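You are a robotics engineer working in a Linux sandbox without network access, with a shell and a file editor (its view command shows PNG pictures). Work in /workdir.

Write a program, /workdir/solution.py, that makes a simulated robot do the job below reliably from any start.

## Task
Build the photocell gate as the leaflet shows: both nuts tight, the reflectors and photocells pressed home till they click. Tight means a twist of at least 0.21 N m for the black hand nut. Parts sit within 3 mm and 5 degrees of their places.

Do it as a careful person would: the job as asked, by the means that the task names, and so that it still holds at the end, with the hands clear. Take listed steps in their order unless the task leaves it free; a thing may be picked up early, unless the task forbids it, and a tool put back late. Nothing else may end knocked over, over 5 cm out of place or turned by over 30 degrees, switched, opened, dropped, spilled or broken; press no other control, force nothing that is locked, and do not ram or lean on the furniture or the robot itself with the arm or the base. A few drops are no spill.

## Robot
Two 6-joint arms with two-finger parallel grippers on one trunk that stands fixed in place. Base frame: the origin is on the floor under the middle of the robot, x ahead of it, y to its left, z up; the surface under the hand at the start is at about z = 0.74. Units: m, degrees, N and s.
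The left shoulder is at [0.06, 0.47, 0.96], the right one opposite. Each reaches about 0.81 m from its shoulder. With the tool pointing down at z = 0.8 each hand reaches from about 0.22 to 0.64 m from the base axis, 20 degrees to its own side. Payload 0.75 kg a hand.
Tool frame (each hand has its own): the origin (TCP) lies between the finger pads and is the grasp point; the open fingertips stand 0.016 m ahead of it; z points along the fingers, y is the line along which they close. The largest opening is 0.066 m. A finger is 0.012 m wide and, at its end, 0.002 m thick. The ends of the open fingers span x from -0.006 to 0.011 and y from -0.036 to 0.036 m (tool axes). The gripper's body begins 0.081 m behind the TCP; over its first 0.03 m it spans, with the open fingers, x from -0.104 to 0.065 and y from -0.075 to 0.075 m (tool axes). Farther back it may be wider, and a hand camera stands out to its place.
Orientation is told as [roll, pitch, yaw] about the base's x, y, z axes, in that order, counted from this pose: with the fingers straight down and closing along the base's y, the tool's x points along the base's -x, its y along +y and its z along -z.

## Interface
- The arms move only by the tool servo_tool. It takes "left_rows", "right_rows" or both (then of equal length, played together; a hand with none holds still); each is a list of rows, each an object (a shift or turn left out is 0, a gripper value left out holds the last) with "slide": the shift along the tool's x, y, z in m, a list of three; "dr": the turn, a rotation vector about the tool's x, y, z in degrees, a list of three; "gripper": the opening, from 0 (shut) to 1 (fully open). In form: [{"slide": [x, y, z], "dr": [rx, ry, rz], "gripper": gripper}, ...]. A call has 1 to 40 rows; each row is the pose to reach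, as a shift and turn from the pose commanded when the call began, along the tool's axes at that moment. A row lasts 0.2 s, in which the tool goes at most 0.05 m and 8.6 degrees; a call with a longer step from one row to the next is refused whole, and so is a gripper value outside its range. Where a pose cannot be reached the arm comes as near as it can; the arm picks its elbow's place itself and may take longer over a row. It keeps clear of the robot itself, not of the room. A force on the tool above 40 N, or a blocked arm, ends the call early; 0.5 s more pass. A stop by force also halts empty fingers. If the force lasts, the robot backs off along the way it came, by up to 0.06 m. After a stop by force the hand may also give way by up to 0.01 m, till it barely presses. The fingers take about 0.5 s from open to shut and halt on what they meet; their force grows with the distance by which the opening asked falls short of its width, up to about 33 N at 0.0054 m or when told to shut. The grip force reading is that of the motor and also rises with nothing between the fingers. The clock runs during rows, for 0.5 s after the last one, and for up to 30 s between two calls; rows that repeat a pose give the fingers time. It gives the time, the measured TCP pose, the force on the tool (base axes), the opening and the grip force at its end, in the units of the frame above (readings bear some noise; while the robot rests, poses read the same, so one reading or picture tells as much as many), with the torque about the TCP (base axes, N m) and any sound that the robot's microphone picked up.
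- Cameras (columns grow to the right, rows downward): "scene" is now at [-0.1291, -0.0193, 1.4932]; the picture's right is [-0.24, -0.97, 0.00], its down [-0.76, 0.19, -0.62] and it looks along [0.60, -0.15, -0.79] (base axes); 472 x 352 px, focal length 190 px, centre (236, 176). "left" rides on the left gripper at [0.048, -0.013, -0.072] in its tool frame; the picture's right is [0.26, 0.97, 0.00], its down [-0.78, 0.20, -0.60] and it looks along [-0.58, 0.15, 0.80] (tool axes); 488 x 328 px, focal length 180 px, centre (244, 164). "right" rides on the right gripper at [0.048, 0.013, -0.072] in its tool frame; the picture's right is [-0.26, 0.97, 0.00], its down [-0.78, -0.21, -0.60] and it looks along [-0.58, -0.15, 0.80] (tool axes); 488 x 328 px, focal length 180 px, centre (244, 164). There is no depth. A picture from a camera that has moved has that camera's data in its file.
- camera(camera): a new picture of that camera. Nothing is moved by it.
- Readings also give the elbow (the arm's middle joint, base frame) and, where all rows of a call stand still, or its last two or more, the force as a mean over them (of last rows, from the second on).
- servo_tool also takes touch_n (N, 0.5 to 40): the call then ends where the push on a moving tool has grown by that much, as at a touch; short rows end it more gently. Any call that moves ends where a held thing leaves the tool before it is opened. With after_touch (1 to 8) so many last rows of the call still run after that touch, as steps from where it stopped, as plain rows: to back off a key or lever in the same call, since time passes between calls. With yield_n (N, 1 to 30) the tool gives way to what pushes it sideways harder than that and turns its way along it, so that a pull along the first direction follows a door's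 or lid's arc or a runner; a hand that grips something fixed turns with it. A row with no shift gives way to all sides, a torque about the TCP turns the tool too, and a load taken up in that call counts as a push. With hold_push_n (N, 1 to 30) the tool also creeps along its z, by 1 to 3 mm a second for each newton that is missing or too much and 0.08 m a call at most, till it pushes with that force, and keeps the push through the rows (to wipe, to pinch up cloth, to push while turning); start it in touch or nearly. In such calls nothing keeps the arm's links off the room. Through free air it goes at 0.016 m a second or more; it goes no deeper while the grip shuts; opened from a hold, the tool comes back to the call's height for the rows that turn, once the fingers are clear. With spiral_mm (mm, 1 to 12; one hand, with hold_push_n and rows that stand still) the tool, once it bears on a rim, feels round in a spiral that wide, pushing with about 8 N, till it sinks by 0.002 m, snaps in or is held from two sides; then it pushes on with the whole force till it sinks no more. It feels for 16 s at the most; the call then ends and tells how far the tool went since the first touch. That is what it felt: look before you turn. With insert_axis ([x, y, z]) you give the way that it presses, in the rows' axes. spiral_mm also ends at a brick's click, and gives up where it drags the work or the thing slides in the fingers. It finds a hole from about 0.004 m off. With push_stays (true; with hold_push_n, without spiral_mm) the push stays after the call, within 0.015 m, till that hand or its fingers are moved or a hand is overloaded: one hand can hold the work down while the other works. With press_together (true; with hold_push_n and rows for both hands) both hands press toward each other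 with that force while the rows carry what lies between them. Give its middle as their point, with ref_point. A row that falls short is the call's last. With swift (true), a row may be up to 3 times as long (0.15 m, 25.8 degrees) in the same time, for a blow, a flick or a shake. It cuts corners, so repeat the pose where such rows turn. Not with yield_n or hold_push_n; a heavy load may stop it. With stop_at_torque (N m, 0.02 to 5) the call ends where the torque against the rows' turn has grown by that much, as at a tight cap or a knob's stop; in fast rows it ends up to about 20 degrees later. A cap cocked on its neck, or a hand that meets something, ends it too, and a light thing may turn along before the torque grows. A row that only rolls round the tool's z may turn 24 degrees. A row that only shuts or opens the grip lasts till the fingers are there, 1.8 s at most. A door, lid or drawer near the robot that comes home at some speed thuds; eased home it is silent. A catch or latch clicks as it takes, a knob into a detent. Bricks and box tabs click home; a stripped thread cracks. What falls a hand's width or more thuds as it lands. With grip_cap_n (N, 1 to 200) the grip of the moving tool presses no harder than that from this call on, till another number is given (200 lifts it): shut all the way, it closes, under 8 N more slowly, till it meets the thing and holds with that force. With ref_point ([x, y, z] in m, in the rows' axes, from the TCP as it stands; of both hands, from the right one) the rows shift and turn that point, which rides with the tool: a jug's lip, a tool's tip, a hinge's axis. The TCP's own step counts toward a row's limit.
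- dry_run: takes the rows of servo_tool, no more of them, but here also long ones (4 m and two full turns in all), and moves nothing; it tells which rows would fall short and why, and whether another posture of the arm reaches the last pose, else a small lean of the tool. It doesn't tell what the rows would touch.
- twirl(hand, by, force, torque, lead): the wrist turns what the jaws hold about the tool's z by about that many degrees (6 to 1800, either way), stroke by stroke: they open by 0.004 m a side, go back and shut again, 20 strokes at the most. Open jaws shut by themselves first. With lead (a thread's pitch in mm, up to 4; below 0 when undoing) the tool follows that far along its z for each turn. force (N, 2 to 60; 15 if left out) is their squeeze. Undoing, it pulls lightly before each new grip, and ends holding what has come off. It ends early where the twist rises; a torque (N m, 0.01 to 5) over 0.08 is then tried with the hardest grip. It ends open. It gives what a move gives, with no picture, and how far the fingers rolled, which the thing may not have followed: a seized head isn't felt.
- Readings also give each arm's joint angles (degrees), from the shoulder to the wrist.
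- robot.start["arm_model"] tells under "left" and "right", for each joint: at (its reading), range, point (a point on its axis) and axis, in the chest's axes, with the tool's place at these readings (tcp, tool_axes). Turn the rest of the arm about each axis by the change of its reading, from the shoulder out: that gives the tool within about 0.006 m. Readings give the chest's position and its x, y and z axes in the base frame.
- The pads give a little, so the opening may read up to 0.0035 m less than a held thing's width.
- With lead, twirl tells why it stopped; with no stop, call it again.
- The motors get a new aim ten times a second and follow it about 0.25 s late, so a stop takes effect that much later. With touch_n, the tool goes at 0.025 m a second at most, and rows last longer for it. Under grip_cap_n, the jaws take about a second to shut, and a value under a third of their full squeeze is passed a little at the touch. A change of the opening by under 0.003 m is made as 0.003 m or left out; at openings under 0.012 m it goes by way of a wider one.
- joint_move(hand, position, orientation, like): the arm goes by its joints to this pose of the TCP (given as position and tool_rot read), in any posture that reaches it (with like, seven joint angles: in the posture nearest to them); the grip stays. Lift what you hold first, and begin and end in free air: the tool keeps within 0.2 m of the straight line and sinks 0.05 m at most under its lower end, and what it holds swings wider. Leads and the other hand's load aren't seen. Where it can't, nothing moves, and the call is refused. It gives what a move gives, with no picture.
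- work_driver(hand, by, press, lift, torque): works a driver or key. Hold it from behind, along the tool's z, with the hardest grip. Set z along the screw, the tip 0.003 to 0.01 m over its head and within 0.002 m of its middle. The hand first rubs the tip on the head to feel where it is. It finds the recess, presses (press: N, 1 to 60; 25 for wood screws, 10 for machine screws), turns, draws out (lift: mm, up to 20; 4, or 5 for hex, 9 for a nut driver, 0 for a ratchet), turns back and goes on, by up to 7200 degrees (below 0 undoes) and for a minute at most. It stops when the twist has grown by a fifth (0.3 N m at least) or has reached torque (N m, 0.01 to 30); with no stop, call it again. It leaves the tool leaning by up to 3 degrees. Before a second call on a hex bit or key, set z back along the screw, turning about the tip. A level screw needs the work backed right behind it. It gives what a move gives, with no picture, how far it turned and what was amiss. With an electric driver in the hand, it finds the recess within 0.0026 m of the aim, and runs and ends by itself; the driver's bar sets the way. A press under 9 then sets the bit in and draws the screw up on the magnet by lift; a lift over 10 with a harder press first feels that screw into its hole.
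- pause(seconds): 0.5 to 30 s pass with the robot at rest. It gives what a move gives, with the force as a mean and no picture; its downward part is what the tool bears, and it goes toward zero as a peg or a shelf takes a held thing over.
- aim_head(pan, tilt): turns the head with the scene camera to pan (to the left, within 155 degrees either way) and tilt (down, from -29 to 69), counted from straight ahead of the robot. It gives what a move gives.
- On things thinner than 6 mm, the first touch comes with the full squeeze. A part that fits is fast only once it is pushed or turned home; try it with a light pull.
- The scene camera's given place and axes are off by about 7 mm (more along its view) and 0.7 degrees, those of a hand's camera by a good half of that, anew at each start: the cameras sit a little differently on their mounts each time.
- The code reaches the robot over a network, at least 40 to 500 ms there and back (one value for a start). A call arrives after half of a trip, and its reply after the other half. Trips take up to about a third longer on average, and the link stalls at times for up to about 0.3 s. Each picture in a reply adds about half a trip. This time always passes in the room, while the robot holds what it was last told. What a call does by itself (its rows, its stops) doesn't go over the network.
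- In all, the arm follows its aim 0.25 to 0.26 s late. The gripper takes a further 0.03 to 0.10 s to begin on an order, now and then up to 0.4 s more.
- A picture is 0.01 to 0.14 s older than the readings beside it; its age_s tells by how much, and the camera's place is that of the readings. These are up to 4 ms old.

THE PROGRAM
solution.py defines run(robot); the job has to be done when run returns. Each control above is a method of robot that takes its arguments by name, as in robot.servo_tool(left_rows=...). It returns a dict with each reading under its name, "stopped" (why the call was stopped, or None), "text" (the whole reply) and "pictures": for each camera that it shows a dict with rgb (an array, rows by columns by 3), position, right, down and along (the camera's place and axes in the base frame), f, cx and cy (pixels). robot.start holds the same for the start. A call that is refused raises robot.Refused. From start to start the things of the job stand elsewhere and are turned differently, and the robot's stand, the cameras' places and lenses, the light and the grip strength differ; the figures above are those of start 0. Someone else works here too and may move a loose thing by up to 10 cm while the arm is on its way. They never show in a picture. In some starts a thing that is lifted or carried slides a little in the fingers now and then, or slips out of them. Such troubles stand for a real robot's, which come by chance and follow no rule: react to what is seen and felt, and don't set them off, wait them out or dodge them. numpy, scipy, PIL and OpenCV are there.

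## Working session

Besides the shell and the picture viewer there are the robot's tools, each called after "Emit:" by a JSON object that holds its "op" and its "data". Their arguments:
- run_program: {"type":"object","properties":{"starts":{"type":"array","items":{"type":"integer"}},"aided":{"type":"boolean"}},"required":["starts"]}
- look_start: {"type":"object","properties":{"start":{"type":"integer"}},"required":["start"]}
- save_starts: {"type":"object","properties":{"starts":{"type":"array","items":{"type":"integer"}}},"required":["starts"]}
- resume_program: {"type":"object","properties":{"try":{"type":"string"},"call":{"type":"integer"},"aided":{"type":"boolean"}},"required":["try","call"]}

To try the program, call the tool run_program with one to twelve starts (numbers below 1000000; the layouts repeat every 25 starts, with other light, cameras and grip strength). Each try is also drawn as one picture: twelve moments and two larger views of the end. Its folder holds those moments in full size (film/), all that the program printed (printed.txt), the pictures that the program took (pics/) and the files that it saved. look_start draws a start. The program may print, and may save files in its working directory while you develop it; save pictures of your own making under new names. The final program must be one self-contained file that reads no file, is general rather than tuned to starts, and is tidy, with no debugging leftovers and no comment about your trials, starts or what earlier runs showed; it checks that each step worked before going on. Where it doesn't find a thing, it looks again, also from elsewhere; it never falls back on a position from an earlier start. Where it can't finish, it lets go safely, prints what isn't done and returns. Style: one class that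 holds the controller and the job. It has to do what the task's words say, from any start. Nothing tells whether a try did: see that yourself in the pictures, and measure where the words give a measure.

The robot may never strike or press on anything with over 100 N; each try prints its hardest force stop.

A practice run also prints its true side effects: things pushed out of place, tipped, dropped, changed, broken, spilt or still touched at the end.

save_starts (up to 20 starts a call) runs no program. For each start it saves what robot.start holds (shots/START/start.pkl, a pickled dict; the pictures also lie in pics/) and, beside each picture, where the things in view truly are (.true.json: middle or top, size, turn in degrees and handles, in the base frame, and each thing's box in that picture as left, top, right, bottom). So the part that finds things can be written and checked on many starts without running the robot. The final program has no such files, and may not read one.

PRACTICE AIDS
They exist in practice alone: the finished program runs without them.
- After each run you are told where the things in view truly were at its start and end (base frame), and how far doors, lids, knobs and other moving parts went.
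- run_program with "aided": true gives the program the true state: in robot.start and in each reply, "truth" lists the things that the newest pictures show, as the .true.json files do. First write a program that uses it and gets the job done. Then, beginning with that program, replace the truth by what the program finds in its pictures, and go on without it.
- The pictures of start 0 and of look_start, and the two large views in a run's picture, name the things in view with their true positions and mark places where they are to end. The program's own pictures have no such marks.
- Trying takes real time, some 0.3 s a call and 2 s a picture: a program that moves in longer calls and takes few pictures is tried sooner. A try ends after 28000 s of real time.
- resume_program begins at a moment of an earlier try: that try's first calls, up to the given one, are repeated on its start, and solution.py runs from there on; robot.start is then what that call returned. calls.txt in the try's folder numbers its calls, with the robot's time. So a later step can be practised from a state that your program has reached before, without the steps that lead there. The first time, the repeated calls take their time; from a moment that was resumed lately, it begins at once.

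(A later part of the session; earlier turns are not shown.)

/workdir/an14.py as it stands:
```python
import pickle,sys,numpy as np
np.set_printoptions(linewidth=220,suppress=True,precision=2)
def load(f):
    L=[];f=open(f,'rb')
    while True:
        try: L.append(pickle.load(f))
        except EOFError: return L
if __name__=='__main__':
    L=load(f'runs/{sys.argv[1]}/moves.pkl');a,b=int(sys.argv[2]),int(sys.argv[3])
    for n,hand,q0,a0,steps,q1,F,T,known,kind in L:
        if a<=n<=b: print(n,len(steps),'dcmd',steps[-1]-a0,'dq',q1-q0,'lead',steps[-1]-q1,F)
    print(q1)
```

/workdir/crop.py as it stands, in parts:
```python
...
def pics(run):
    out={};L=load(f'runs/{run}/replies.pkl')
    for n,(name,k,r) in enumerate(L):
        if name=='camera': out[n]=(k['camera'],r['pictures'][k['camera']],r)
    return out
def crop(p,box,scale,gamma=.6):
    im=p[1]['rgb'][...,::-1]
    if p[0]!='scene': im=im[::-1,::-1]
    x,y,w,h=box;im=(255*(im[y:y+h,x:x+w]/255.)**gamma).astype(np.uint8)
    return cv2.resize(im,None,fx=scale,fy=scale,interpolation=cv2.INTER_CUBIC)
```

```bash
cd /workdir; grep -v "settle" runs/022_start0/printed.txt | cut -c1-230 | sed -n 1,140p
```

```text
[27 60s] survey [] bas(479,31,741 y90 t0)t3 pos(569,252,745 y90 t0)t3 pos(569,304,745 y90 t0)t3 bar(619,61,740 y77 t0)t3 blo(346,204,740 y81 t0)t3 blo(351,91,740 y20 t0)t3 ref(313,-217,740 y0 t0)t3 ref(320,-314,740 y-0 t0)t2 ref(3
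[27 60s] tow base (479,31,741 y90 t0) 20.9 ('left', '(388,376,741 y105 t0)', [])
[56 99s] checkpoint reflector-52_56
[56 99s] pick left reflector (348,-1,740 y-0 t0) lean 0
[64 113s]   SLID reflector [-2.4  0.2 -1.9 -0.2 -1.6 -0. ] 1 0.94 0.99
[64 113s]   holds 28.8 in hand off [-2.4  0.2 -3.1 -0.2 -1.7 -0. ] 0.94 0.99
[68 121s]   lined up [0. 0.] reflector est [-52.   -0.6  32.8] z-axis [-0.2 -0.2] yaw 30.1 fit 0.84 0.99 0.72 TRUE [-50.2  -0.6  34. ] tilt 1 yaw 9
[70 124s]   feel_in True sunk 4.0
[72 126s]     bear 12 w 0 moved [-0.   0.  -0.4] foot [-52.3   0.4  14.1] [-0.6, -0.7, 10.2]
  [73] servo_tool: heard: snap
[73 128s]     bear 20 w 0 moved [ 0.3 -0.5 -1.1] foot [-52.9   0.1  13. ] [0.7, -1.4, 18.5]
[74 129s]     bear 0 w 0 moved [-0.1 -0.2 -0. ] foot [-53.1   0.3  13. ] [-0.5, 0.2, -2.8]
[74 129s]   press_home True sunk 7.0
[78 133s]   accept? reflector est [-52.    0.5  20.8] z-axis [0.5 0. ] yaw -0.1 fit 0.96 0.99 1.00 TRUE [-51.2  -0.4  21. ] tilt 0 yaw 9
[78 133s] DONE reflector -52
[79 135s] checkpoint reflector0_79
[79 135s] pick right reflector (313,-217,740 y0 t0) lean 0
[88 154s]   holds 28.4 in hand off [ 0.3 -0.1  0.6 -0.1 -1.2 -0. ] 0.95 0.99
[95 167s]   put at (340,0,740 y59 t0) now (340,-1,740 y59 t0) 0.92 0.99
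[95 167s] pick left reflector (340,-1,740 y59 t0) lean 0
[105 189s]   holds 28.2 in hand off [-0.3  0.2 -3.3 -0.  -1.   0.1] 0.96 0.99
[109 197s]   lined up [0. 0.] reflector est [ 0.3  0.1 32.4] z-axis [-0.1  0.1] yaw -0.1 fit 0.98 0.99 0.69 TRUE [ 2.  -0.4 34. ] tilt 1 yaw 33
[112 205s]     bear 12 w 2 moved [-0.6 -0.7 -2.9] foot [-1.   1.2 15.1] [4.8, -3.0, 1.4]
[112 205s]   feel_in True sunk 5.0
[114 207s]     bear 12 w 0 moved [ 0.2  0.1 -1. ] foot [-0.8  0.8 14. ] [2.1, -1.0, 7.1]
  [115] servo_tool: heard: snap
[115 208s]     bear 20 w 0 moved [ 0.2 -0.5 -1.7] foot [-1.3  0.7 12.3] [3.9, -0.3, 17.4]
[116 209s]     bear 0 w 0 moved [-0.1 -0.1 -0. ] foot [-1.4  0.8 12.3] [-3.8, 1.0, -0.7]
[116 209s]   press_home True sunk 7.7
[120 214s]   accept? reflector est [-0.1  0.3 20.9] z-axis [ 0.6 -0. ] yaw 0.1 fit 0.94 0.99 1.00 TRUE [ 0.  0. 21.] tilt 0 yaw 33
[120 214s] DONE reflector 0
[120 214s] search ['photocell']
[123 221s] searched [] bas(388,380,741 y102 t0)t3 pos(568,252,745 y90 t0)t3 pos(568,304,745 y90 t0)t3 bar(618,61,739 y77 t0)t3 blo(345,204,740 y81 t0)t3 blo(350,92,740 y20 t0)t3 ref(320,-314,740 y-1 t0)t3 nut(463,-160,740 y1 t0)t3
[124 222s] checkpoint reflector52_124
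[124 222s] pick right reflector (320,-314,740 y-1 t0) lean 0
[133 236s]   holds 28.6 in hand off [-0.1 -0.1  1.9  0.  -1.2 -0. ] 0.97 0.99
[140 248s]   put at (340,0,740 y29 t0) now (339,-1,740 y29 t0) 0.97 0.99
[140 248s] pick left reflector (339,-1,740 y29 t0) lean 0
[151 272s]   holds 28.9 in hand off [-1.   0.1 -1.4 -0.1 -1.1  0. ] 0.97 0.99
[157 284s]   lined up [0. 0.] reflector est [51.9 -0.2 33.2] z-axis [ 0.1 -0.6] yaw -14.5 fit 0.92 0.99 0.72 TRUE [53.9 -1.2 34. ] tilt 1 yaw -22
[160 291s]     bear 12 w 2 moved [ 0. -0.  0.] foot [51.5 -2.7 20.2] [-0.8, 0.0, 10.9]
[162 296s]     bear 12 w 3 moved [-0.6 -0.1 -0. ] foot [51.5 -2.2 20.1] [-1.5, -0.8, 11.8]
[163 298s]   feel_in False sunk 0.0
[167 302s]   lined up [-0.4  2. ] reflector est [53.8 -0.2 33. ] z-axis [-0.2 -1. ] yaw -15.3 fit 0.93 0.99 0.72 TRUE [54.9 -1.4 34. ] tilt 2 yaw -22
[170 310s]     bear 12 w 2 moved [-0.1 -0.   0. ] foot [53.5 -1.7 20. ] [4.0, -0.4, 7.9]
[172 315s]     bear 12 w 3 moved [-1.1  0.1 -0.2] foot [53.9 -0.8 19.7] [-1.1, 1.0, 12.3]
[173 316s]   feel_in False sunk 0.3
[180 325s]   lined up [ 0.4 -2. ] reflector est [49.9 -0.5 31.8] z-axis [-0.1  0. ] yaw -15.1 fit 0.97 0.99 0.72 TRUE [52.5 -3.  34. ] tilt 1 yaw -22
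[183 332s]     bear 12 w 2 moved [-2.   0.5 -3. ] foot [50.9  1.7 16.4] [0.3, -0.6, 2.1]
[183 332s]   feel_in True sunk 3.7
[185 334s]     bear 12 w 0 moved [-0.  -0.1 -0.2] foot [51.   1.1 14.4] [1.3, 0.7, 8.7]
  [186] servo_tool: heard: snap
[186 335s]     bear 20 w 0 moved [ 0.1 -0.4 -1.3] foot [50.6  1.1 13.1] [-0.8, -0.5, 15.3]
[187 336s]     bear 0 w 0 moved [-0.1 -0.1 -0.1] foot [50.5  1.2 13. ] [0.7, 0.3, -4.8]
[187 336s]   press_home True sunk 7.0
[191 341s]   accept? reflector est [51.6  0.5 21.1] z-axis [ 0.6 -0. ] yaw 0.3 fit 0.97 0.99 1.00 TRUE [52.2  0.2 21. ] tilt 0 yaw -23
[191 341s] DONE reflector 52
[192 342s] checkpoint post-108_192
[192 342s] pick left post (568,252,745 y90 t0) lean 0
[200 357s]   SLID post [ 0.4 -1.3  1.6  0.7  2.7  0.1] 1 0.54 0.66
[200 357s]   holds 14.2 in hand off [ 0.  -1.3  0.2  0.7  2.7  0.1] 0.54 0.66
[207 369s]   lined up [0. 0.] post est [-107.4   -0.7  113.1] z-axis [ 0.  -0.4] yaw -0.1 fit 0.62 0.64 0.80 TRUE [-104.    -3.5  118. ] tilt 3 yaw 1
[211 377s]     bear 12 w 2 moved [ 0.2 -0.  -0.1] foot [-107.7    0.3   33.2] [-2.7, 0.7, 11.4]
[213 382s]     bear 12 w 3 moved [-0.2  0.4 -0.3] foot [-107.3    0.4   32.9] [2.0, -2.1, 13.9]
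[214 384s]   feel_in False sunk 5.1
[222 394s]   lined up [-0.4  2. ] post est [-106.1   -0.1  114.1] z-axis [ 0.2 -0.6] yaw -0.1 fit 0.59 0.61 0.79 TRUE [-102.    -3.9  120. ] tilt 3 yaw 0
[226 402s]     bear 12 w 2 moved [-0.1  0.1  0. ] foot [-106.9    1.    32.6] [-0.2, 0.4, 11.8]
[228 408s]     bear 12 w 3 moved [-0.4  0.4 -0.2] foot [-106.6    1.2   32.4] [4.6, -3.5, 13.6]
[229 409s]   feel_in False sunk 5.3
[237 419s]   lined up [ 0.4 -2. ] post est [-110.1   -0.4  111.6] z-axis [0.1 0.3] yaw -0.2 fit 0.67 0.55 0.79 TRUE [-106.2   -4.   120. ] tilt 3 yaw 0
[241 427s]     bear 12 w 2 moved [-0.9  0.4 -0.4] foot [-109.8    0.5   32.3] [0.0, -1.5, 13.9]
[243 433s]     bear 12 w 3 moved [-1.9 -1.  -0.5] foot [-110.7    2.4   31.9] [1.3, -1.8, 13.9]
[244 434s]   feel_in False sunk 5.9
[248 437s]   SLID post [-1.   0.4 -1.1 -0.3 -4.7 -0.2] 2 0.59 0.66
[251 441s]   lined up [-2.  -0.4] post est [-108.    2.  113.] z-axis [ 0.  -0.2] yaw 0.4 fit 0.64 0.69 0.79 TRUE [-105.5   -1.1  117. ] tilt 2 yaw 0
[255 450s]     bear 12 w 2 moved [ 0.2 -0.   0. ] foot [-108.3    0.9   33.2] [5.5, -2.7, 13.9]
[257 455s]     bear 12 w 3 moved [-0.9 -0.7 -0.4] foot [-108.9    2.    33. ] [-0.1, -0.1, 10.5]
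[258 456s]   feel_in False sunk 4.7
[266 467s]   lined up [2.  0.4] post est [-107.5   -2.1  113.7] z-axis [ 0.  -0.1] yaw 0.1 fit 0.50 0.66 0.79 TRUE [-104.2   -4.4  119. ] tilt 3 yaw -1
[270 475s]     bear 12 w 2 moved [-0.2  0.2  0. ] foot [-107.    -1.1   32.5] [-2.8, 2.1, 11.8]
[272 480s]     bear 12 w 3 moved [-0.1  0.6 -0.2] foot [-106.8   -2.    32. ] [0.6, -1.1, 14.0]
[273 481s]   feel_in False sunk 5.7
[278 488s]   lined up [-2.6  2.5] post est [-104.7    2.1  115.5] z-axis [ 0.  -0.4] yaw -0.1 fit 0.58 0.68 0.79 TRUE [-102.6   -1.7  121. ] tilt 3 yaw -1
[282 496s]     bear 12 w 2 moved [-0.1  0.1 -0.1] foot [-104.     2.3   32.2] [2.5, -1.4, 12.9]
[284 501s]     bear 12 w 3 moved [-1.3 -0.3 -0.5] foot [-104.3    3.6   31.8] [-1.3, 0.7, 12.7]
[285 502s]   feel_in False sunk 5.9
[289 507s]   lined up [ 2.6 -2.5] post est [-111.    -1.8  115. ] z-axis [0.2 0.4] yaw 0.3 fit 0.54 0.56 0.79 TRUE [-106.6   -6.   121. ] tilt 4 yaw -1
[294 517s]     bear 12 w 2 moved [-0.2  0.4 -0.2] foot [-110.8   -2.3   31.5] [2.5, -1.9, 14.1]
[296 522s]     bear 12 w 3 moved [-2.  -0.6 -0.5] foot [-111.5   -0.6   31.1] [0.6, -1.2, 12.6]
[297 523s]   feel_in False sunk 6.7
[301 526s]   SLID post [-0.5  0.2  0.6 -0.2 -3.3 -0.2] 2 0.55 0.73
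[306 535s]   lined up [1.3 3.4] post est [-104.5   -1.2  113.3] z-axis [-0.1 -0.2] yaw 0.0 fit 0.55 0.73 0.79 TRUE [-101.5   -6.   121. ] tilt 5 yaw -2
[310 542s]     bear 12 w 2 moved [ 0.   0.1 -0.1] foot [-104.8   -1.6   30.8] [3.3, -1.7, 13.0]
[312 548s]     bear 12 w 3 moved [ 0.   0.3 -0.1] foot [-104.7   -1.8   30.7] [-2.5, 1.2, 12.2]
[313 549s]   feel_in False sunk 7.0
[316 552s]   lined up [-1.3 -3.4] post est [-110.5    0.8  115. ] z-axis [ 0.2 -0.8] yaw 0.3 fit 0.61 0.64 0.80 TRUE [-106.9   -2.8  122. ] tilt 1 yaw -2
[319 557s]   feel_in True sunk 8.9
[321 560s]     bear 12 w 0 moved [-0.5  0.5 -3.8] foot [-111.     5.7   10.3] [1.9, -1.5, 4.2]
[322 561s]     bear 0 w 0 moved [-0.1  0.  -0.3] foot [-110.9    5.8   10. ] [5.8, -2.9, -1.1]
[322 561s]   press_home True sunk 27.7
[326 566s]   accept? post est [-107.7   -0.3   82.4] z-axis [ 0.3 -0.3] yaw -0.6 fit 0.80 0.88 0.83 TRUE [-107.5   -0.7   85. ] tilt 0 yaw 1
[326 566s] DONE post -108
[327 567s] checkpoint post108_327
[327 567s] pick left post (568,304,745 y90 t0) lean 0
[337 582s]   holds 14.2 in hand off [ 0.9 -0.   1.9  1.1 -0.8  0. ] 0.80 0.58
[344 593s]   lined up [0. 0.] post est [108.6  -0.2 113.3] z-axis [-0.  -0.1] yaw 0.1 fit 0.80 0.96 0.70 TRUE [110.4   0.  117. ] tilt 1 yaw 0
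[349 599s]   feel_in True sunk 10.5
[351 602s]     bear 12 w 0 moved [-0.5 -0.2 -2.1] foot [107.   -0.4  11.9] [2.6, -0.9, 3.0]
[352 603s]     bear 0 w 0 moved [0.1 0.  0. ] foot [107.   -0.5  11.9] [-1.3, -1.0, -4.9]
[352 603s]   press_home True sunk 25.8
[356 608s]   accept? post est [108.4   0.1  82.7] z-axis [-0.1  0.1] yaw 0.0 fit 0.87 0.91 0.82 TRUE [108.7   1.4  85. ] tilt 0 yaw 0
[356 608s] DONE post 108
[357 609s] checkpoint block-108_357
[357 609s] pick left block (351,92,740 y20 t0) lean 0
[365 624s]   holds 26.9 in hand off [ 0.8  0.2 -1.4 -0.3 -0.5 -0.3] 0.88 0.98
[372 638s]   lined up [0. 0.] block est [-108.3    0.3  146.4] z-axis [ 0.1 -0.2] yaw 0.2 fit 0.87 0.97 0.79 TRUE [-106.5   -0.9  149. ] tilt 1 yaw 0
[376 643s]   feel_in True sunk 10.7
[377 648s]   press_home True sunk 77.8
[381 655s]   accept? block est [-107.9    0.1   52.5] z-axis [0.3 0.6] yaw -0.2 fit 0.98 0.99 0.66 TRUE [-107.5   -0.7   53. ] tilt 0 yaw 0
[381 655s] DONE block -108
[382 656s] checkpoint block108_382
[382 656s] pick left block (345,203,740 y82 t0) lean 0
[391 674s]   holds 26.9 in hand off [-1.9  0.  -0.  -0.  -0.2 -0.1] 0.75 0.75
[397 689s]   lined up [0. 0.] block est [107.    0.5 147.6] z-axis [-0.2  0.4] yaw 0.3 fit 0.88 1.00 0.78 TRUE [108.5   0.5 150. ] tilt 0 yaw 0
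[402 696s]   feel_in True sunk 9.3
[403 700s]   press_home True sunk 83.8
[407 707s]   accept? block est [108.2  -0.6  50.9] z-axis [-0.2  0.4] yaw -0.4 fit 0.96 0.98 0.67 TRUE [108.3  -0.5  53. ] tilt 0 yaw 0
[407 707s] DONE block 108
[408 708s] checkpoint bar0_408
[408 708s] tow bar (619,61,739 y77 t0) 14.8 ('right', '(518,126,739 y25 t0)', [])
[433 750s] pick left bar (516,127,740 y24 t0) lean 0
[444 774s]   holds 31.6 in hand off [-0.3  0.  -0.7 -0.2 -0.4 -0.2] 0.88 1.00
[453 792s]   lined up [0. 0.] bar est [  0.1   0.5 168.7] z-axis [-0. -0.] yaw -0.1 fit 0.87 0.98 0.50 TRUE [  2.9  -0.6 169. ] tilt 1 yaw 0
[456 800s]     bear 12 w 2 moved [-0.4 -0.4 -0.2] foot [ -0.7   0.1 156.1] [2.8, -0.7, 12.0]
[458 805s]     bear 12 w 3 moved [-0.5 -0.2 -0.3] foot [ -0.8   0.5 155.9] [-0.2, -0.5, 8.9]
[459 806s]   feel_in False sunk 0.5
[464 812s]   lined up [-0.4  2. ] bar est [  1.9   0.  170.1] z-axis [0.1 0.1] yaw 0.0 fit 0.84 0.99 0.50 TRUE [  2.7  -1.6 171. ] tilt 0 yaw 0
[467 819s]     bear 12 w 2 moved [-0.3 -0.4 -0.2] foot [  1.1  -0.4 156. ] [4.7, -0.7, 12.7]
[469 824s]     bear 12 w 3 moved [ 0.6 -1.  -0.3] foot [  0.1  -0.7 155.8] [4.4, -1.6, 11.3]
[470 826s]   feel_in False sunk 0.9
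```

```bash
cd /workdir; ls runs/022_start0/seen | tr '\n' ' ' | cut -c1-900; cat mont.py crop.py rp.py | head -80
```

```text
0006.jpg 0008.jpg 0010.jpg 0012.jpg 0014.jpg 0016.jpg 0019.jpg 0021.jpg 0023.jpg 0025.jpg 0027.jpg 0029.jpg 0031.jpg 0055.jpg 0058.jpg 0060.jpg 0064.jpg 0066.jpg 0068.jpg 0078.jpg 0082.jpg 0084.jpg 0088.jpg 0090.jpg 0095.jpg 0098.jpg 0100.jpg 0105.jpg 0107.jpg 0109.jpg 0120.jpg 0123.jpg 0126.jpg 0128.jpg 0133.jpg 0135.jpg 0140.jpg 0143.jpg 0145.jpg 0151.jpg 0153.jpg 0155.jpg 0166.jpg 0176.jpg 0191.jpg 0194.jpg 0196.jpg 0200.jpg 0202.jpg 0204.jpg 0217.jpg 0232.jpg 0247.jpg 0248.jpg 0251.jpg 0261.jpg 0276.jpg 0288.jpg 0300.jpg 0301.jpg 0316.jpg 0326.jpg 0329.jpg 0331.jpg 0337.jpg 0339.jpg 0341.jpg 0356.jpg 0359.jpg 0361.jpg 0365.jpg 0367.jpg 0370.jpg 0381.jpg 0385.jpg 0387.jpg 0391.jpg 0394.jpg 0397.jpg 0407.jpg 0411.jpg 0413.jpg 0433.jpg 0436.jpg 0438.jpg 0444.jpg 0446.jpg 0449.jpg 0462.jpg 0473.jpg 0490.jpg 0494.jpg 0496.jpg 0500.jpg 0502.jpg 0507.jpg 0510.jpg 0512.jpg 0517.jpg 0519.jpg 
import sys,cv2,numpy as np
def mont(files,out,cols=2,scale=1.5,rot=True):
    ims=[]
    for f in files:
        im=cv2.imread(f) if isinstance(f,str) else f
        if rot and isinstance(f,str) and 'scene' not in f and 'film' not in f: im=im[::-1,::-1].copy()
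        im=cv2.resize(im,None,fx=scale,fy=scale,interpolation=cv2.INTER_CUBIC)
        if isinstance(f,str): cv2.putText(im,f.split('/')[-1][:-4],(3,14),0,0.5,(0,255,255),1)
        ims.append(im)
    H=max(i.shape[0] for i in ims);W=max(i.shape[1] for i in ims)
    rows=(len(ims)+cols-1)//cols
    M=np.zeros((rows*H,cols*W,3),np.uint8)
    for k,i in enumerate(ims): M[k//cols*H:k//cols*H+i.shape[0],k%cols*W:k%cols*W+i.shape[1]]=i
    cv2.imwrite(out,M)
if __name__=='__main__':
    mont(sys.argv[4:],sys.argv[1],int(sys.argv[2]),float(sys.argv[3]))
import pickle,sys,cv2,numpy as np
from an14 import load
def pics(run):
    out={};L=load(f'runs/{run}/replies.pkl')
    for n,(name,k,r) in enumerate(L):
        if name=='camera': out[n]=(k['camera'],r['pictures'][k['camera']],r)
    return out
def crop(p,box,scale,gamma=.6):
    im=p[1]['rgb'][...,::-1]
    if p[0]!='scene': im=im[::-1,::-1]
    x,y,w,h=box;im=(255*(im[y:y+h,x:x+w]/255.)**gamma).astype(np.uint8)
    return cv2.resize(im,None,fx=scale,fy=scale,interpolation=cv2.INTER_CUBIC)
# helpers to replay logged runs from checkpoints
from off import *
import glob,an14
def ck(run,pattern):
    out=[]
    for f in glob.glob(f'/workdir/runs/{run}/ck_{pattern}.pkl'): out.append(pickle.load(open(f,'rb')))
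    return sorted(out,key=lambda x:x[0])
def state(d):
    g=GateBuilder.__new__(GateBuilder);g.__dict__=pickle.loads(pickle.dumps(d));g.robot=Fake({},{})
    for t in g.things: t.shape=MODELS['empty stand' if t.kind=='stand' else t.kind]
    return g
def replies(run): return an14.load(f'/workdir/runs/{run}/replies.pkl')
def P(p): return '(%.0f,%.0f,%.0f y%.0f t%.0f)'%(*p[:3,3]*1e3,heading(p[:3,0]),angle(p[:3,2],Z))
```

```bash
cd /workdir; python3 -c "
import cv2,numpy as np
ims=[cv2.imread(f'runs/022_start0/seen/{n:04d}.jpg') for n in (200,202,204,341)]
cv2.imwrite('/tmp/m.png',np.vstack([np.hstack(ims[:2]),np.hstack(ims[2:])]))"
```

```text
(no output)
```

View /tmp/m.png

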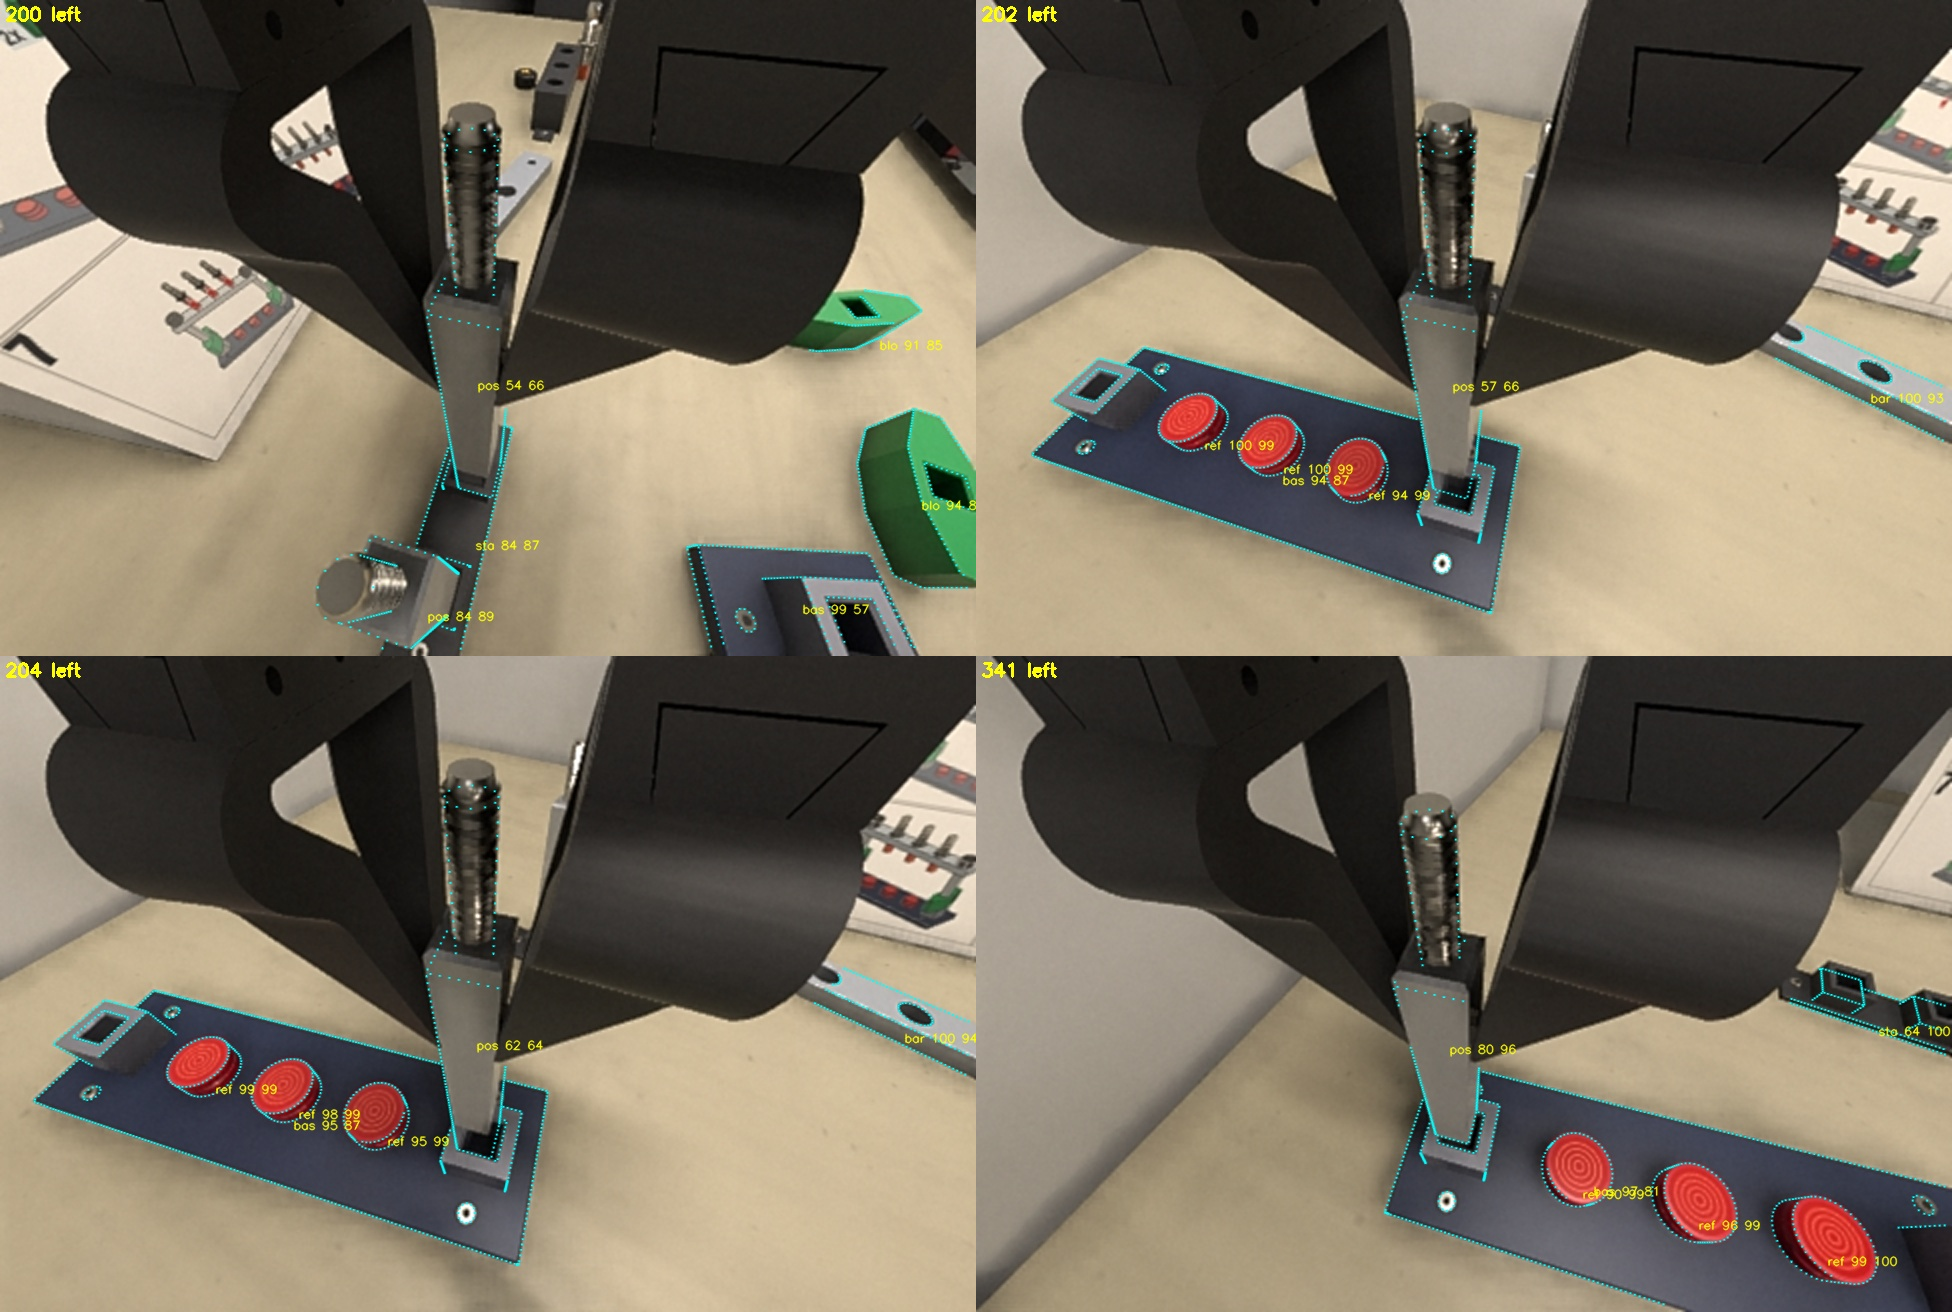

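```bash
cd /workdir; export OMP_NUM_THREADS=1 OPENBLAS_NUM_THREADS=1; python3 -c "
from crop import *
P=pics('022_start0');Q=pics('022_start2')
ims=[crop(P[n],(205,35,65,235),5,.7) for n in (200,204,337,341)]
ks=[n for n in Q if 150<n<400];print(ks)
cv2.imwrite('/tmp/m.png',np.hstack(ims))"; grep -n "pick left photocell\|pick right photocell" runs/022_start*/printed.txt | cut -c1-120; cat off.py; cat an21.py
```

```text
[155, 157, 162, 166, 168, 174, 176, 178, 192, 195, 197, 201, 203, 205, 221, 224, 226, 230, 232, 234, 249, 252, 254, 258, 260, 263, 271, 274, 276, 283, 285, 288, 297, 300, 302, 319, 321, 323, 331, 333, 336, 351, 354, 356, 365, 367, 370, 377, 379, 388, 395]
runs/022_start0/printed.txt:218:[715 1495s] pick right photocell (261,-240,740 y-1 t0) lean 0
runs/022_start0/printed.txt:221:[733 1526s] pick left photocell (341,18,740 y16 t0) lean 0
runs/022_start0/printed.txt:224:[744 1551s] pick left photocell (342,19,739 y13 t0) lean 0
runs/022_start0/printed.txt:238:[770 1590s] pick right photocell (517,-325,740 y-1 t0) lean 0
runs/022_start0/printed.txt:242:[785 1614s] pick right photocell (517,-326,740 y0 t0) lean 0
runs/022_start0/printed.txt:246:[800 1636s] pick left photocell (338,18,740 y45 t0) lean 0
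runs/022_start0/printed.txt:260:[826 1688s] pick right photocell (572,-312,740 y-1 t0) lean 0
runs/022_start0/printed.txt:263:[845 1722s] pick left photocell (339,19,740 y-1 t0) lean 0
runs/022_start0/printed.txt:266:[859 1752s] pick left photocell (341,16,739 y-5 t0) lean 0
runs/022_start1/printed.txt:168:[695 1626s] pick right photocell (374,-141,740 y0 t0) lean 0
runs/022_start1/printed.txt:171:[713 1658s] pick left photocell (315,19,740 y17 t0) lean 0
runs/022_start1/printed.txt:186:[747 1722s] pick right photocell (277,-342,740 y0 t0) lean 0
runs/022_start1/printed.txt:189:[764 1752s] pick left photocell (313,19,740 y32 t0) lean 0
runs/022_start1/printed.txt:192:[777 1782s] pick left photocell (314,20,739 y29 t0) lean 0
runs/022_start1/printed.txt:195:[788 1798s] pick left photocell (315,20,739 y31 t0) lean 0
runs/022_start2/printed.txt:184:[649 1370s] pick left photocell (366,11,740 y0 t0) lean 0
runs/022_start2/printed.txt:187:[662 1391s] pick left photocell (366,13,740 y-1 t0) lean 0
runs/022_start2/printed.txt:295:[847 1705s] pick right photocell (353,-238,740 y0 t0) lean 0
runs/022_start2/printed.txt:299:[864 1734s] pick left photocell (319,18,740 y18 t0) lean 0
runs/022_start2/printed.txt:323:[915 1827s] pick right photocell (471,-272,740 y3 t0) lean 0
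runs/022_start2/printed.txt:326:[933 1857s] pick left photocell (319,19,740 y33 t0) lean 0
runs/022_start2/printed.txt:350:[981 1947s] pick left photocell (454,411,752 y82 t90) lean 30
runs/022_start2/printed.txt:354:[996 1977s] pick left photocell (583,402,739 y24 t0) lean 0
runs/022_start4/printed.txt:105:[316 630s] pick right photocell (500,-47,740 y0 t0) lean 10
runs/022_start4/printed.txt:170:[629 1466s] pick left photocell (338,18,740 y12 t0) lean 0
runs/022_start4/printed.txt:248:[791 1752s] pick right photocell (429,-226,740 y-0 t0) lean 0
runs/022_start4/printed.txt:251:[808 1784s] pick left photocell (318,17,740 y32 t0) lean 0
runs/022_start4/printed.txt:264:[835 1840s] pick left photocell (436,209,752 y55 t90) lean 15
runs/022_start4/printed.txt:268:[852 1874s] pick left photocell (482,159,740 y113 t0) lean 0
runs/022_start4/printed.txt:282:[879 1924s] pick right photocell (643,-329,740 y0 t0) lean 10
runs/022_start4/printed.txt:286:[897 1961s] pick left photocell (336,14,740 y46 t0) lean 0
runs/022_start6/printed.txt:175:[633 1326s] pick right photocell (522,-117,740 y1 t0) lean 5
runs/022_start6/printed.txt:178:[653 1359s] pick left photocell (331,-2,740 y30 t0) lean 0
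runs/022_start6/printed.txt:276:[817 1656s] pick right photocell (499,-363,740 y-1 t0) lean 0
runs/022_start6/printed.txt:279:[835 1688s] pick left photocell (329,-1,740 y46 t0) lean 0
runs/022_start6/printed.txt:294:[867 1745s] pick left photocell (415,294,752 y66 t90) lean 35
runs/022_start6/printed.txt:298:[882 1777s] pick left photocell (503,179,740 y-3 t0) lean 0
runs/022_start6/printed.txt:314:[913 1823s] pick right photocell (670,-341,740 y5 t0) lean 15
runs/022_start6/printed.txt:318:[929 1850s] pick right photocell (669,-340,740 y5 t0) lean 15
runs/022_start6/printed.txt:322:[944 1870s] pick right photocell (668,-340,740 y0 t0) lean 15
runs/022_start6/printed.txt:326:[964 1903s] pick left photocell (330,-4,740 y46 t0) lean 0
runs/022_start7/printed.txt:160:[579 1236s] pick right photocell (539,-177,740 y-2 t0) lean 0
runs/022_start7/printed.txt:163:[597 1265s] pick left photocell (319,17,740 y62 t0) lean 0
runs/022_start7/printed.txt:197:[674 1403s] pick right photocell (615,-239,740 y-0 t0) lean 5
runs/022_start7/printed.txt:202:[680 1416s] pick right photocell (737,-198,740 y-1 t0) lean 45
runs/022_start7/printed.txt:205:[691 1432s] pick right photocell (735,-199,740 y-1 t0) lean 45
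runs/022_start7/printed.txt:209:[706 1451s] pick right photocell (734,-200,740 y-3 t0) lean 45
runs/022_start7/printed.txt:214:[726 1486s] pick left photocell (439,98,740 y41 t0) lean 0
runs/022_start7/printed.txt:249:[797 1616s] pick right photocell (616,-239,740 y-0 t0) lean 10
runs/022_start7/printed.txt:254:[803 1629s] pick right photocell (616,-239,740 y-0 t0) lean 5
runs/022_start7/printed.txt:259:[808 1636s] pick right photocell (616,-239,740 y-0 t0) lean 5
runs/022_start7/printed.txt:264:[813 1643s] pick right photocell (616,-239,740 y-0 t0) lean 5
runs/022_start7/printed.txt:269:[818 1650s] pick right photocell (616,-239,740 y-0 t0) lean 5
runs/022_start7/printed.txt:274:[825 1660s] pick right photocell (616,-239,740 y-0 t0) lean 5
runs/022_start7/printed.txt:279:[854 1735s] pick right photocell (616,-239,740 y-0 t0) lean 5
runs/022_start7/printed.txt:284:[859 1742s] pick right photocell (616,-239,740 y-0 t0) lean 5
runs/022_start7/printed.txt:289:[864 1749s] pick right photocell (616,-239,740 y-0 t0) lean 5
runs/022_start7/printed.txt:294:[893 1823s] pick right photocell (616,-239,740 y-0 t0) lean 10
runs/022_start7/printed.txt:299:[898 1830s] pick right photocell (616,-239,740 y-0 t0) lean 5
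runs/022_start7/printed.txt:304:[998 2105s] pick right photocell (616,-240,740 y-0 t0) lean 5
runs/022_start7/printed.txt:309:[1018 2136s] pick left photocell (336,14,740 y61 t0) lean 0
# offline replay of logged pictures through the filter
import os,pickle,sys,time,numpy as np,cv2
cv2.setNumThreads(1)
src=''.join(open(f'/workdir/src/{f}.py').read() for f in('a_geometry','b_models','b_parts','b_vision','c_filter','d_motion','e_plan','f_job') if os.path.exists(f'/workdir/src/{f}.py'))
os.makedirs(f'/tmp/g{os.getpid()}',exist_ok=True);open(f'/tmp/g{os.getpid()}/gate_src.py','w').write(src);sys.path.insert(0,f'/tmp/g{os.getpid()}')
from gate_src import *
import gate_src as G
from mont import mont
np.set_printoptions(linewidth=200,suppress=True,precision=2)
NAME={'gate base':'base','gate post':'post','guide block':'block','cross bar':'bar','black hand nut':'nut','barrel photocell':'photocell','reflector':'reflector','leaflet':'leaflet'}
class Fake:
    def __init__(s,pics,last): s.start=dict(last,pictures=pics)
    def camera(s,camera): return {'pictures':{camera:s.pic}}
def draw(g,view,rgb,scale=2):
    m=cv2.resize(rgb[...,::-1],None,fx=scale,fy=scale,interpolation=cv2.INTER_CUBIC);L=[]
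    for t,pose,e in g.outlines(view,g.things):
        col=(255,255,0) if g.fits(t.fit) else (255,0,255)
        for u in e.pixels: cv2.circle(m,tuple(int(round(((a+.5)*scale-.5)*16)) for a in u),8,col,-1,cv2.LINE_AA,4)
        L.append((e.pixels.mean(0)*scale,t))
    flip=view.camera!='scene'
    if flip: m=m[::-1,::-1].copy()
    for u,t in L:
        if flip: u=np.array(m.shape[1::-1])-u
        if t.fit: cv2.putText(m,f'{t.kind[:3]} {t.fit.match*100:.0f} {t.fit.fill*100:.0f}',(int(u[0])+8,int(u[1])+25),0,.4,(0,255,255),1,cv2.LINE_AA)
    return m
def load(s):
    pics,L=pickle.load(open(f'/workdir/runs/009_start{s}/log.pkl','rb'));L=[e for e in L if e['k']=='pic']
    truth={(t['name'],tuple(t['centre'])):t for e in L for t in e['truth']}
    r=Fake(pics,L[0]['last']);return r,GateBuilder(r),L,list(truth.values())
def report(g,truth):
    out=[];used=set()
    for t in truth:
        c=[x for x in g.all_of(NAME[t['name']]) if norm(g.middle(x)-t['centre'])<.04]
        if not c: out.append(f"MISSING {t['name']} {t['centre']}");continue
        x=min(c,key=lambda x:norm(g.middle(x)-t['centre']));used.add(id(x));out.append(f"{x.kind[:3]}{np.round((g.middle(x)-t['centre'])*1e3).astype(int)}")
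    for x in g.things:
        if id(x) not in used and x.kind not in FIXED: out.append(f"EXTRA {x.kind} {np.round(g.middle(x)*1e3).astype(int)} t{x.trust}")
    return ' '.join(out)+' '+' '.join(f'{x.kind}{np.round(g.middle(x)*1e3).astype(int)}t{x.trust}' for x in g.things if x.kind in('rack','stand'))
if __name__=='__main__':
    for s in map(int,sys.argv[1:]):
        r,g,L,truth=load(s);ims=[];t0=time.time()
        for e in L:
            r.pic=e['pic'];g.reading=e['last'];v=g.look(e['h']);ims.append(draw(g,v,e['pic']['rgb']))
        print(s,'%.1fs'%(time.time()-t0),report(g,truth))
        pickle.dump(ims,open(f'/tmp/ims{s}.pkl','wb'))
from rp import *
for s in (0,1,4,7):
    run=f'022_start{s}';L=replies(run);C=ck(run,'photocell*');g=state(C[-1][1]);n0=C[0][0]
    b=[t for n,(c,k,r) in enumerate(L) if c=='camera' for t in r['truth'] if t['name']=='gate base'][-1]
    off=g.middle(g.base)-b['centre'];print(run,'offset',off*1e3);prev=None;cnt=0
    for n in range(n0,len(L)):
        c,k,r=L[n]
        if c!='camera':
            g.reading=r
            if c=='servo_tool' and 'left_rows' in k and k['left_rows'][-1].get('gripper')==0 and prev is not None:
                print(n,'closed w %.1f'%(g.opening('left')*1e3),'centre in tool',apply(inverse(g.tool('left')),prev+off*[1,1,0])*1e3,'tool z',g.tool('left')[2,3]*1e3);cnt=0
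        elif k['camera']=='left':
            T=[t for t in r['truth'] if 'photocell' in t['name']]
            if T:
                t=min(T,key=lambda t:norm(np.array(t['centre'])-g.tool('left')[:3,3]));prev=np.array(t['centre'])
                if g.opening('left')<.02 and cnt<3: cnt+=1;print('   ',n,apply(inverse(g.tool('left')),prev+off*[1,1,0])*1e3,t['tilt'])
```

View /tmp/m.png

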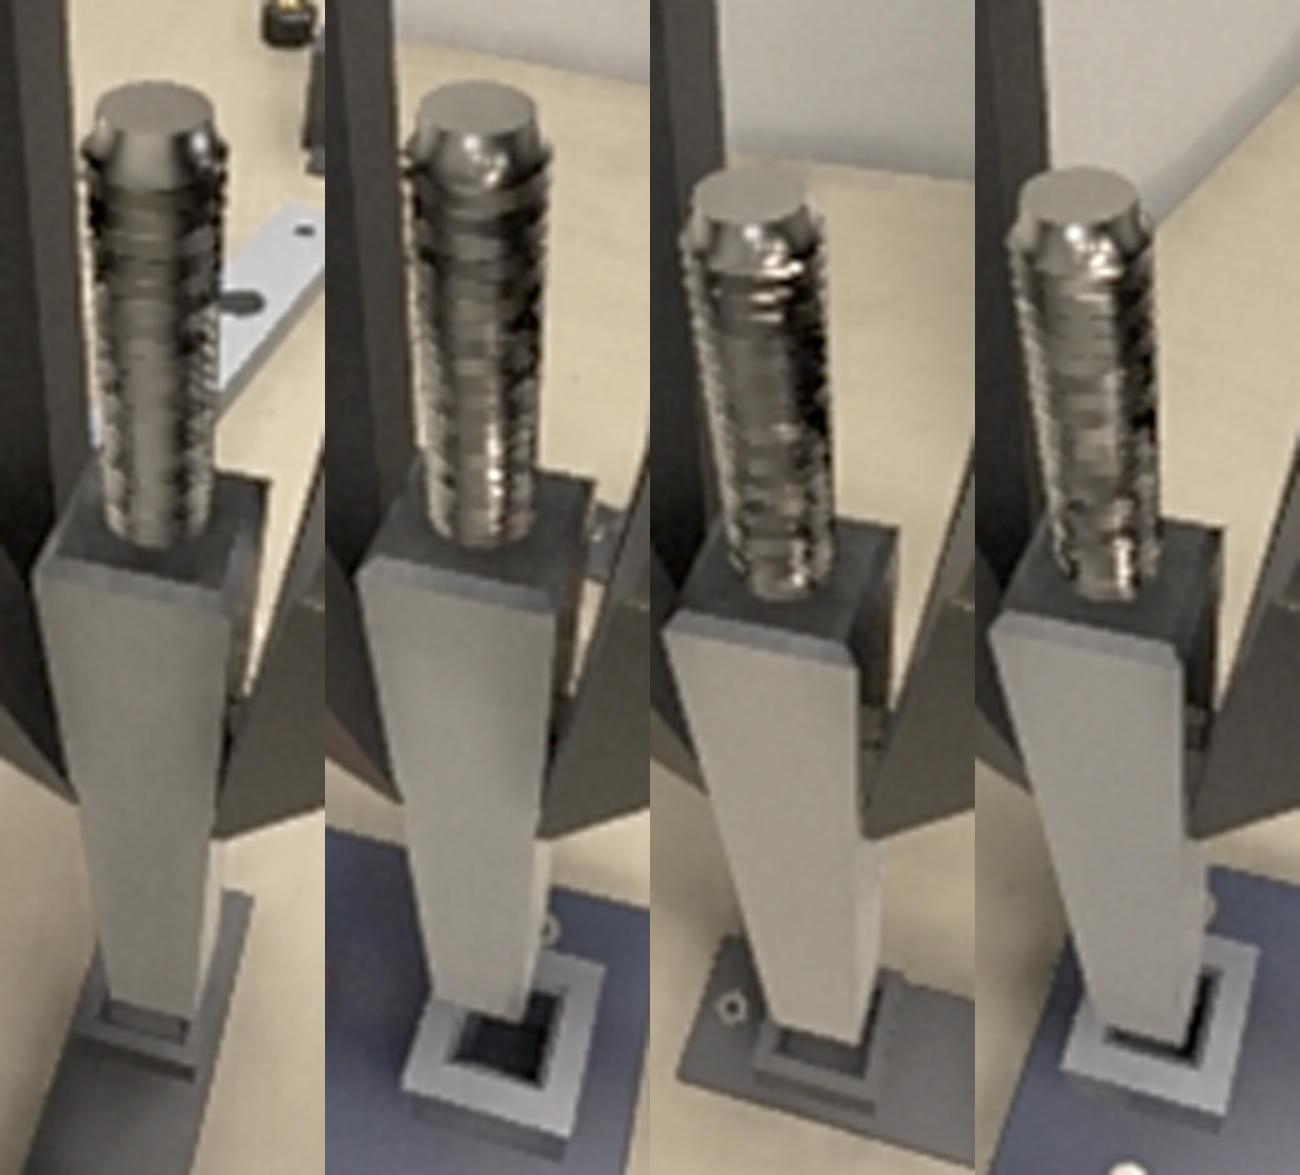

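```bash
cd /workdir; export OMP_NUM_THREADS=1 OPENBLAS_NUM_THREADS=1; python3 -c "
from crop import *
P=pics('022_start0');Q=pics('022_start4')
print([n for n in P if 715<n<830],[n for n in Q if 629<n<700])
print([t for t in P[[n for n in P if n>750][0]][2]['truth'] if 'photo' in t['name'] or 'post' in t['name'] or 'bar' in t['name'] or 'base' in t['name']])
ks=[n for n in P if 745<n<765]
ims=[crop(P[n],(185,35,105,235),4,.7) for n in ks]
cv2.imwrite('/tmp/m.png',np.hstack(ims))"
```

```text
[719, 721, 726, 728, 733, 736, 738, 743, 746, 748, 753, 755, 757, 769, 773, 775, 784, 787, 789, 793, 795, 800, 803, 805, 809, 811, 813, 825, 829] [632, 634, 640, 642, 644, 655, 670, 685, 698]
[{'name': 'gate base', 'centre': [0.381, 0.372, 0.759], 'size': [0.27, 0.08, 0.038], 'yaw': -78.0, 'tilt': 0, 'foot_top_z': [0.74, 0.778]}, {'name': 'gate post', 'centre': [0.358, 0.478, 0.825], 'size': [0.015, 0.015, 0.143], 'yaw': -80.0, 'tilt': 0, 'foot_top_z': [0.754, 0.897]}, {'name': 'gate post', 'centre': [0.404, 0.267, 0.825], 'size': [0.015, 0.015, 0.143], 'yaw': 10.0, 'tilt': 0, 'foot_top_z': [0.754, 0.897]}, {'name': 'cross bar', 'centre': [0.381, 0.372, 0.875], 'size': [0.252, 0.032, 0.015], 'yaw': -78.0, 'tilt': 0, 'foot_top_z': [0.868, 0.883]}, {'name': 'barrel photocell', 'centre': [0.336, 0.014, 0.807], 'size': [0.025, 0.025, 0.085], 'yaw': 73.0, 'tilt': 2, 'foot_top_z': [0.764, 0.85]}, {'name': 'barrel photocell', 'centre': [0.509, -0.33, 0.783], 'size': [0.025, 0.025, 0.085], 'yaw': 133.0, 'tilt': 0, 'foot_top_z': [0.74, 0.825]}, {'name': 'barrel photocell', 'centre': [0.562, -0.318, 0.783], 'size': [0.025, 0.025, 0.085], 'yaw': -153.0, 'tilt': 0, 'foot_top_z': [0.74, 0.825]}]
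```

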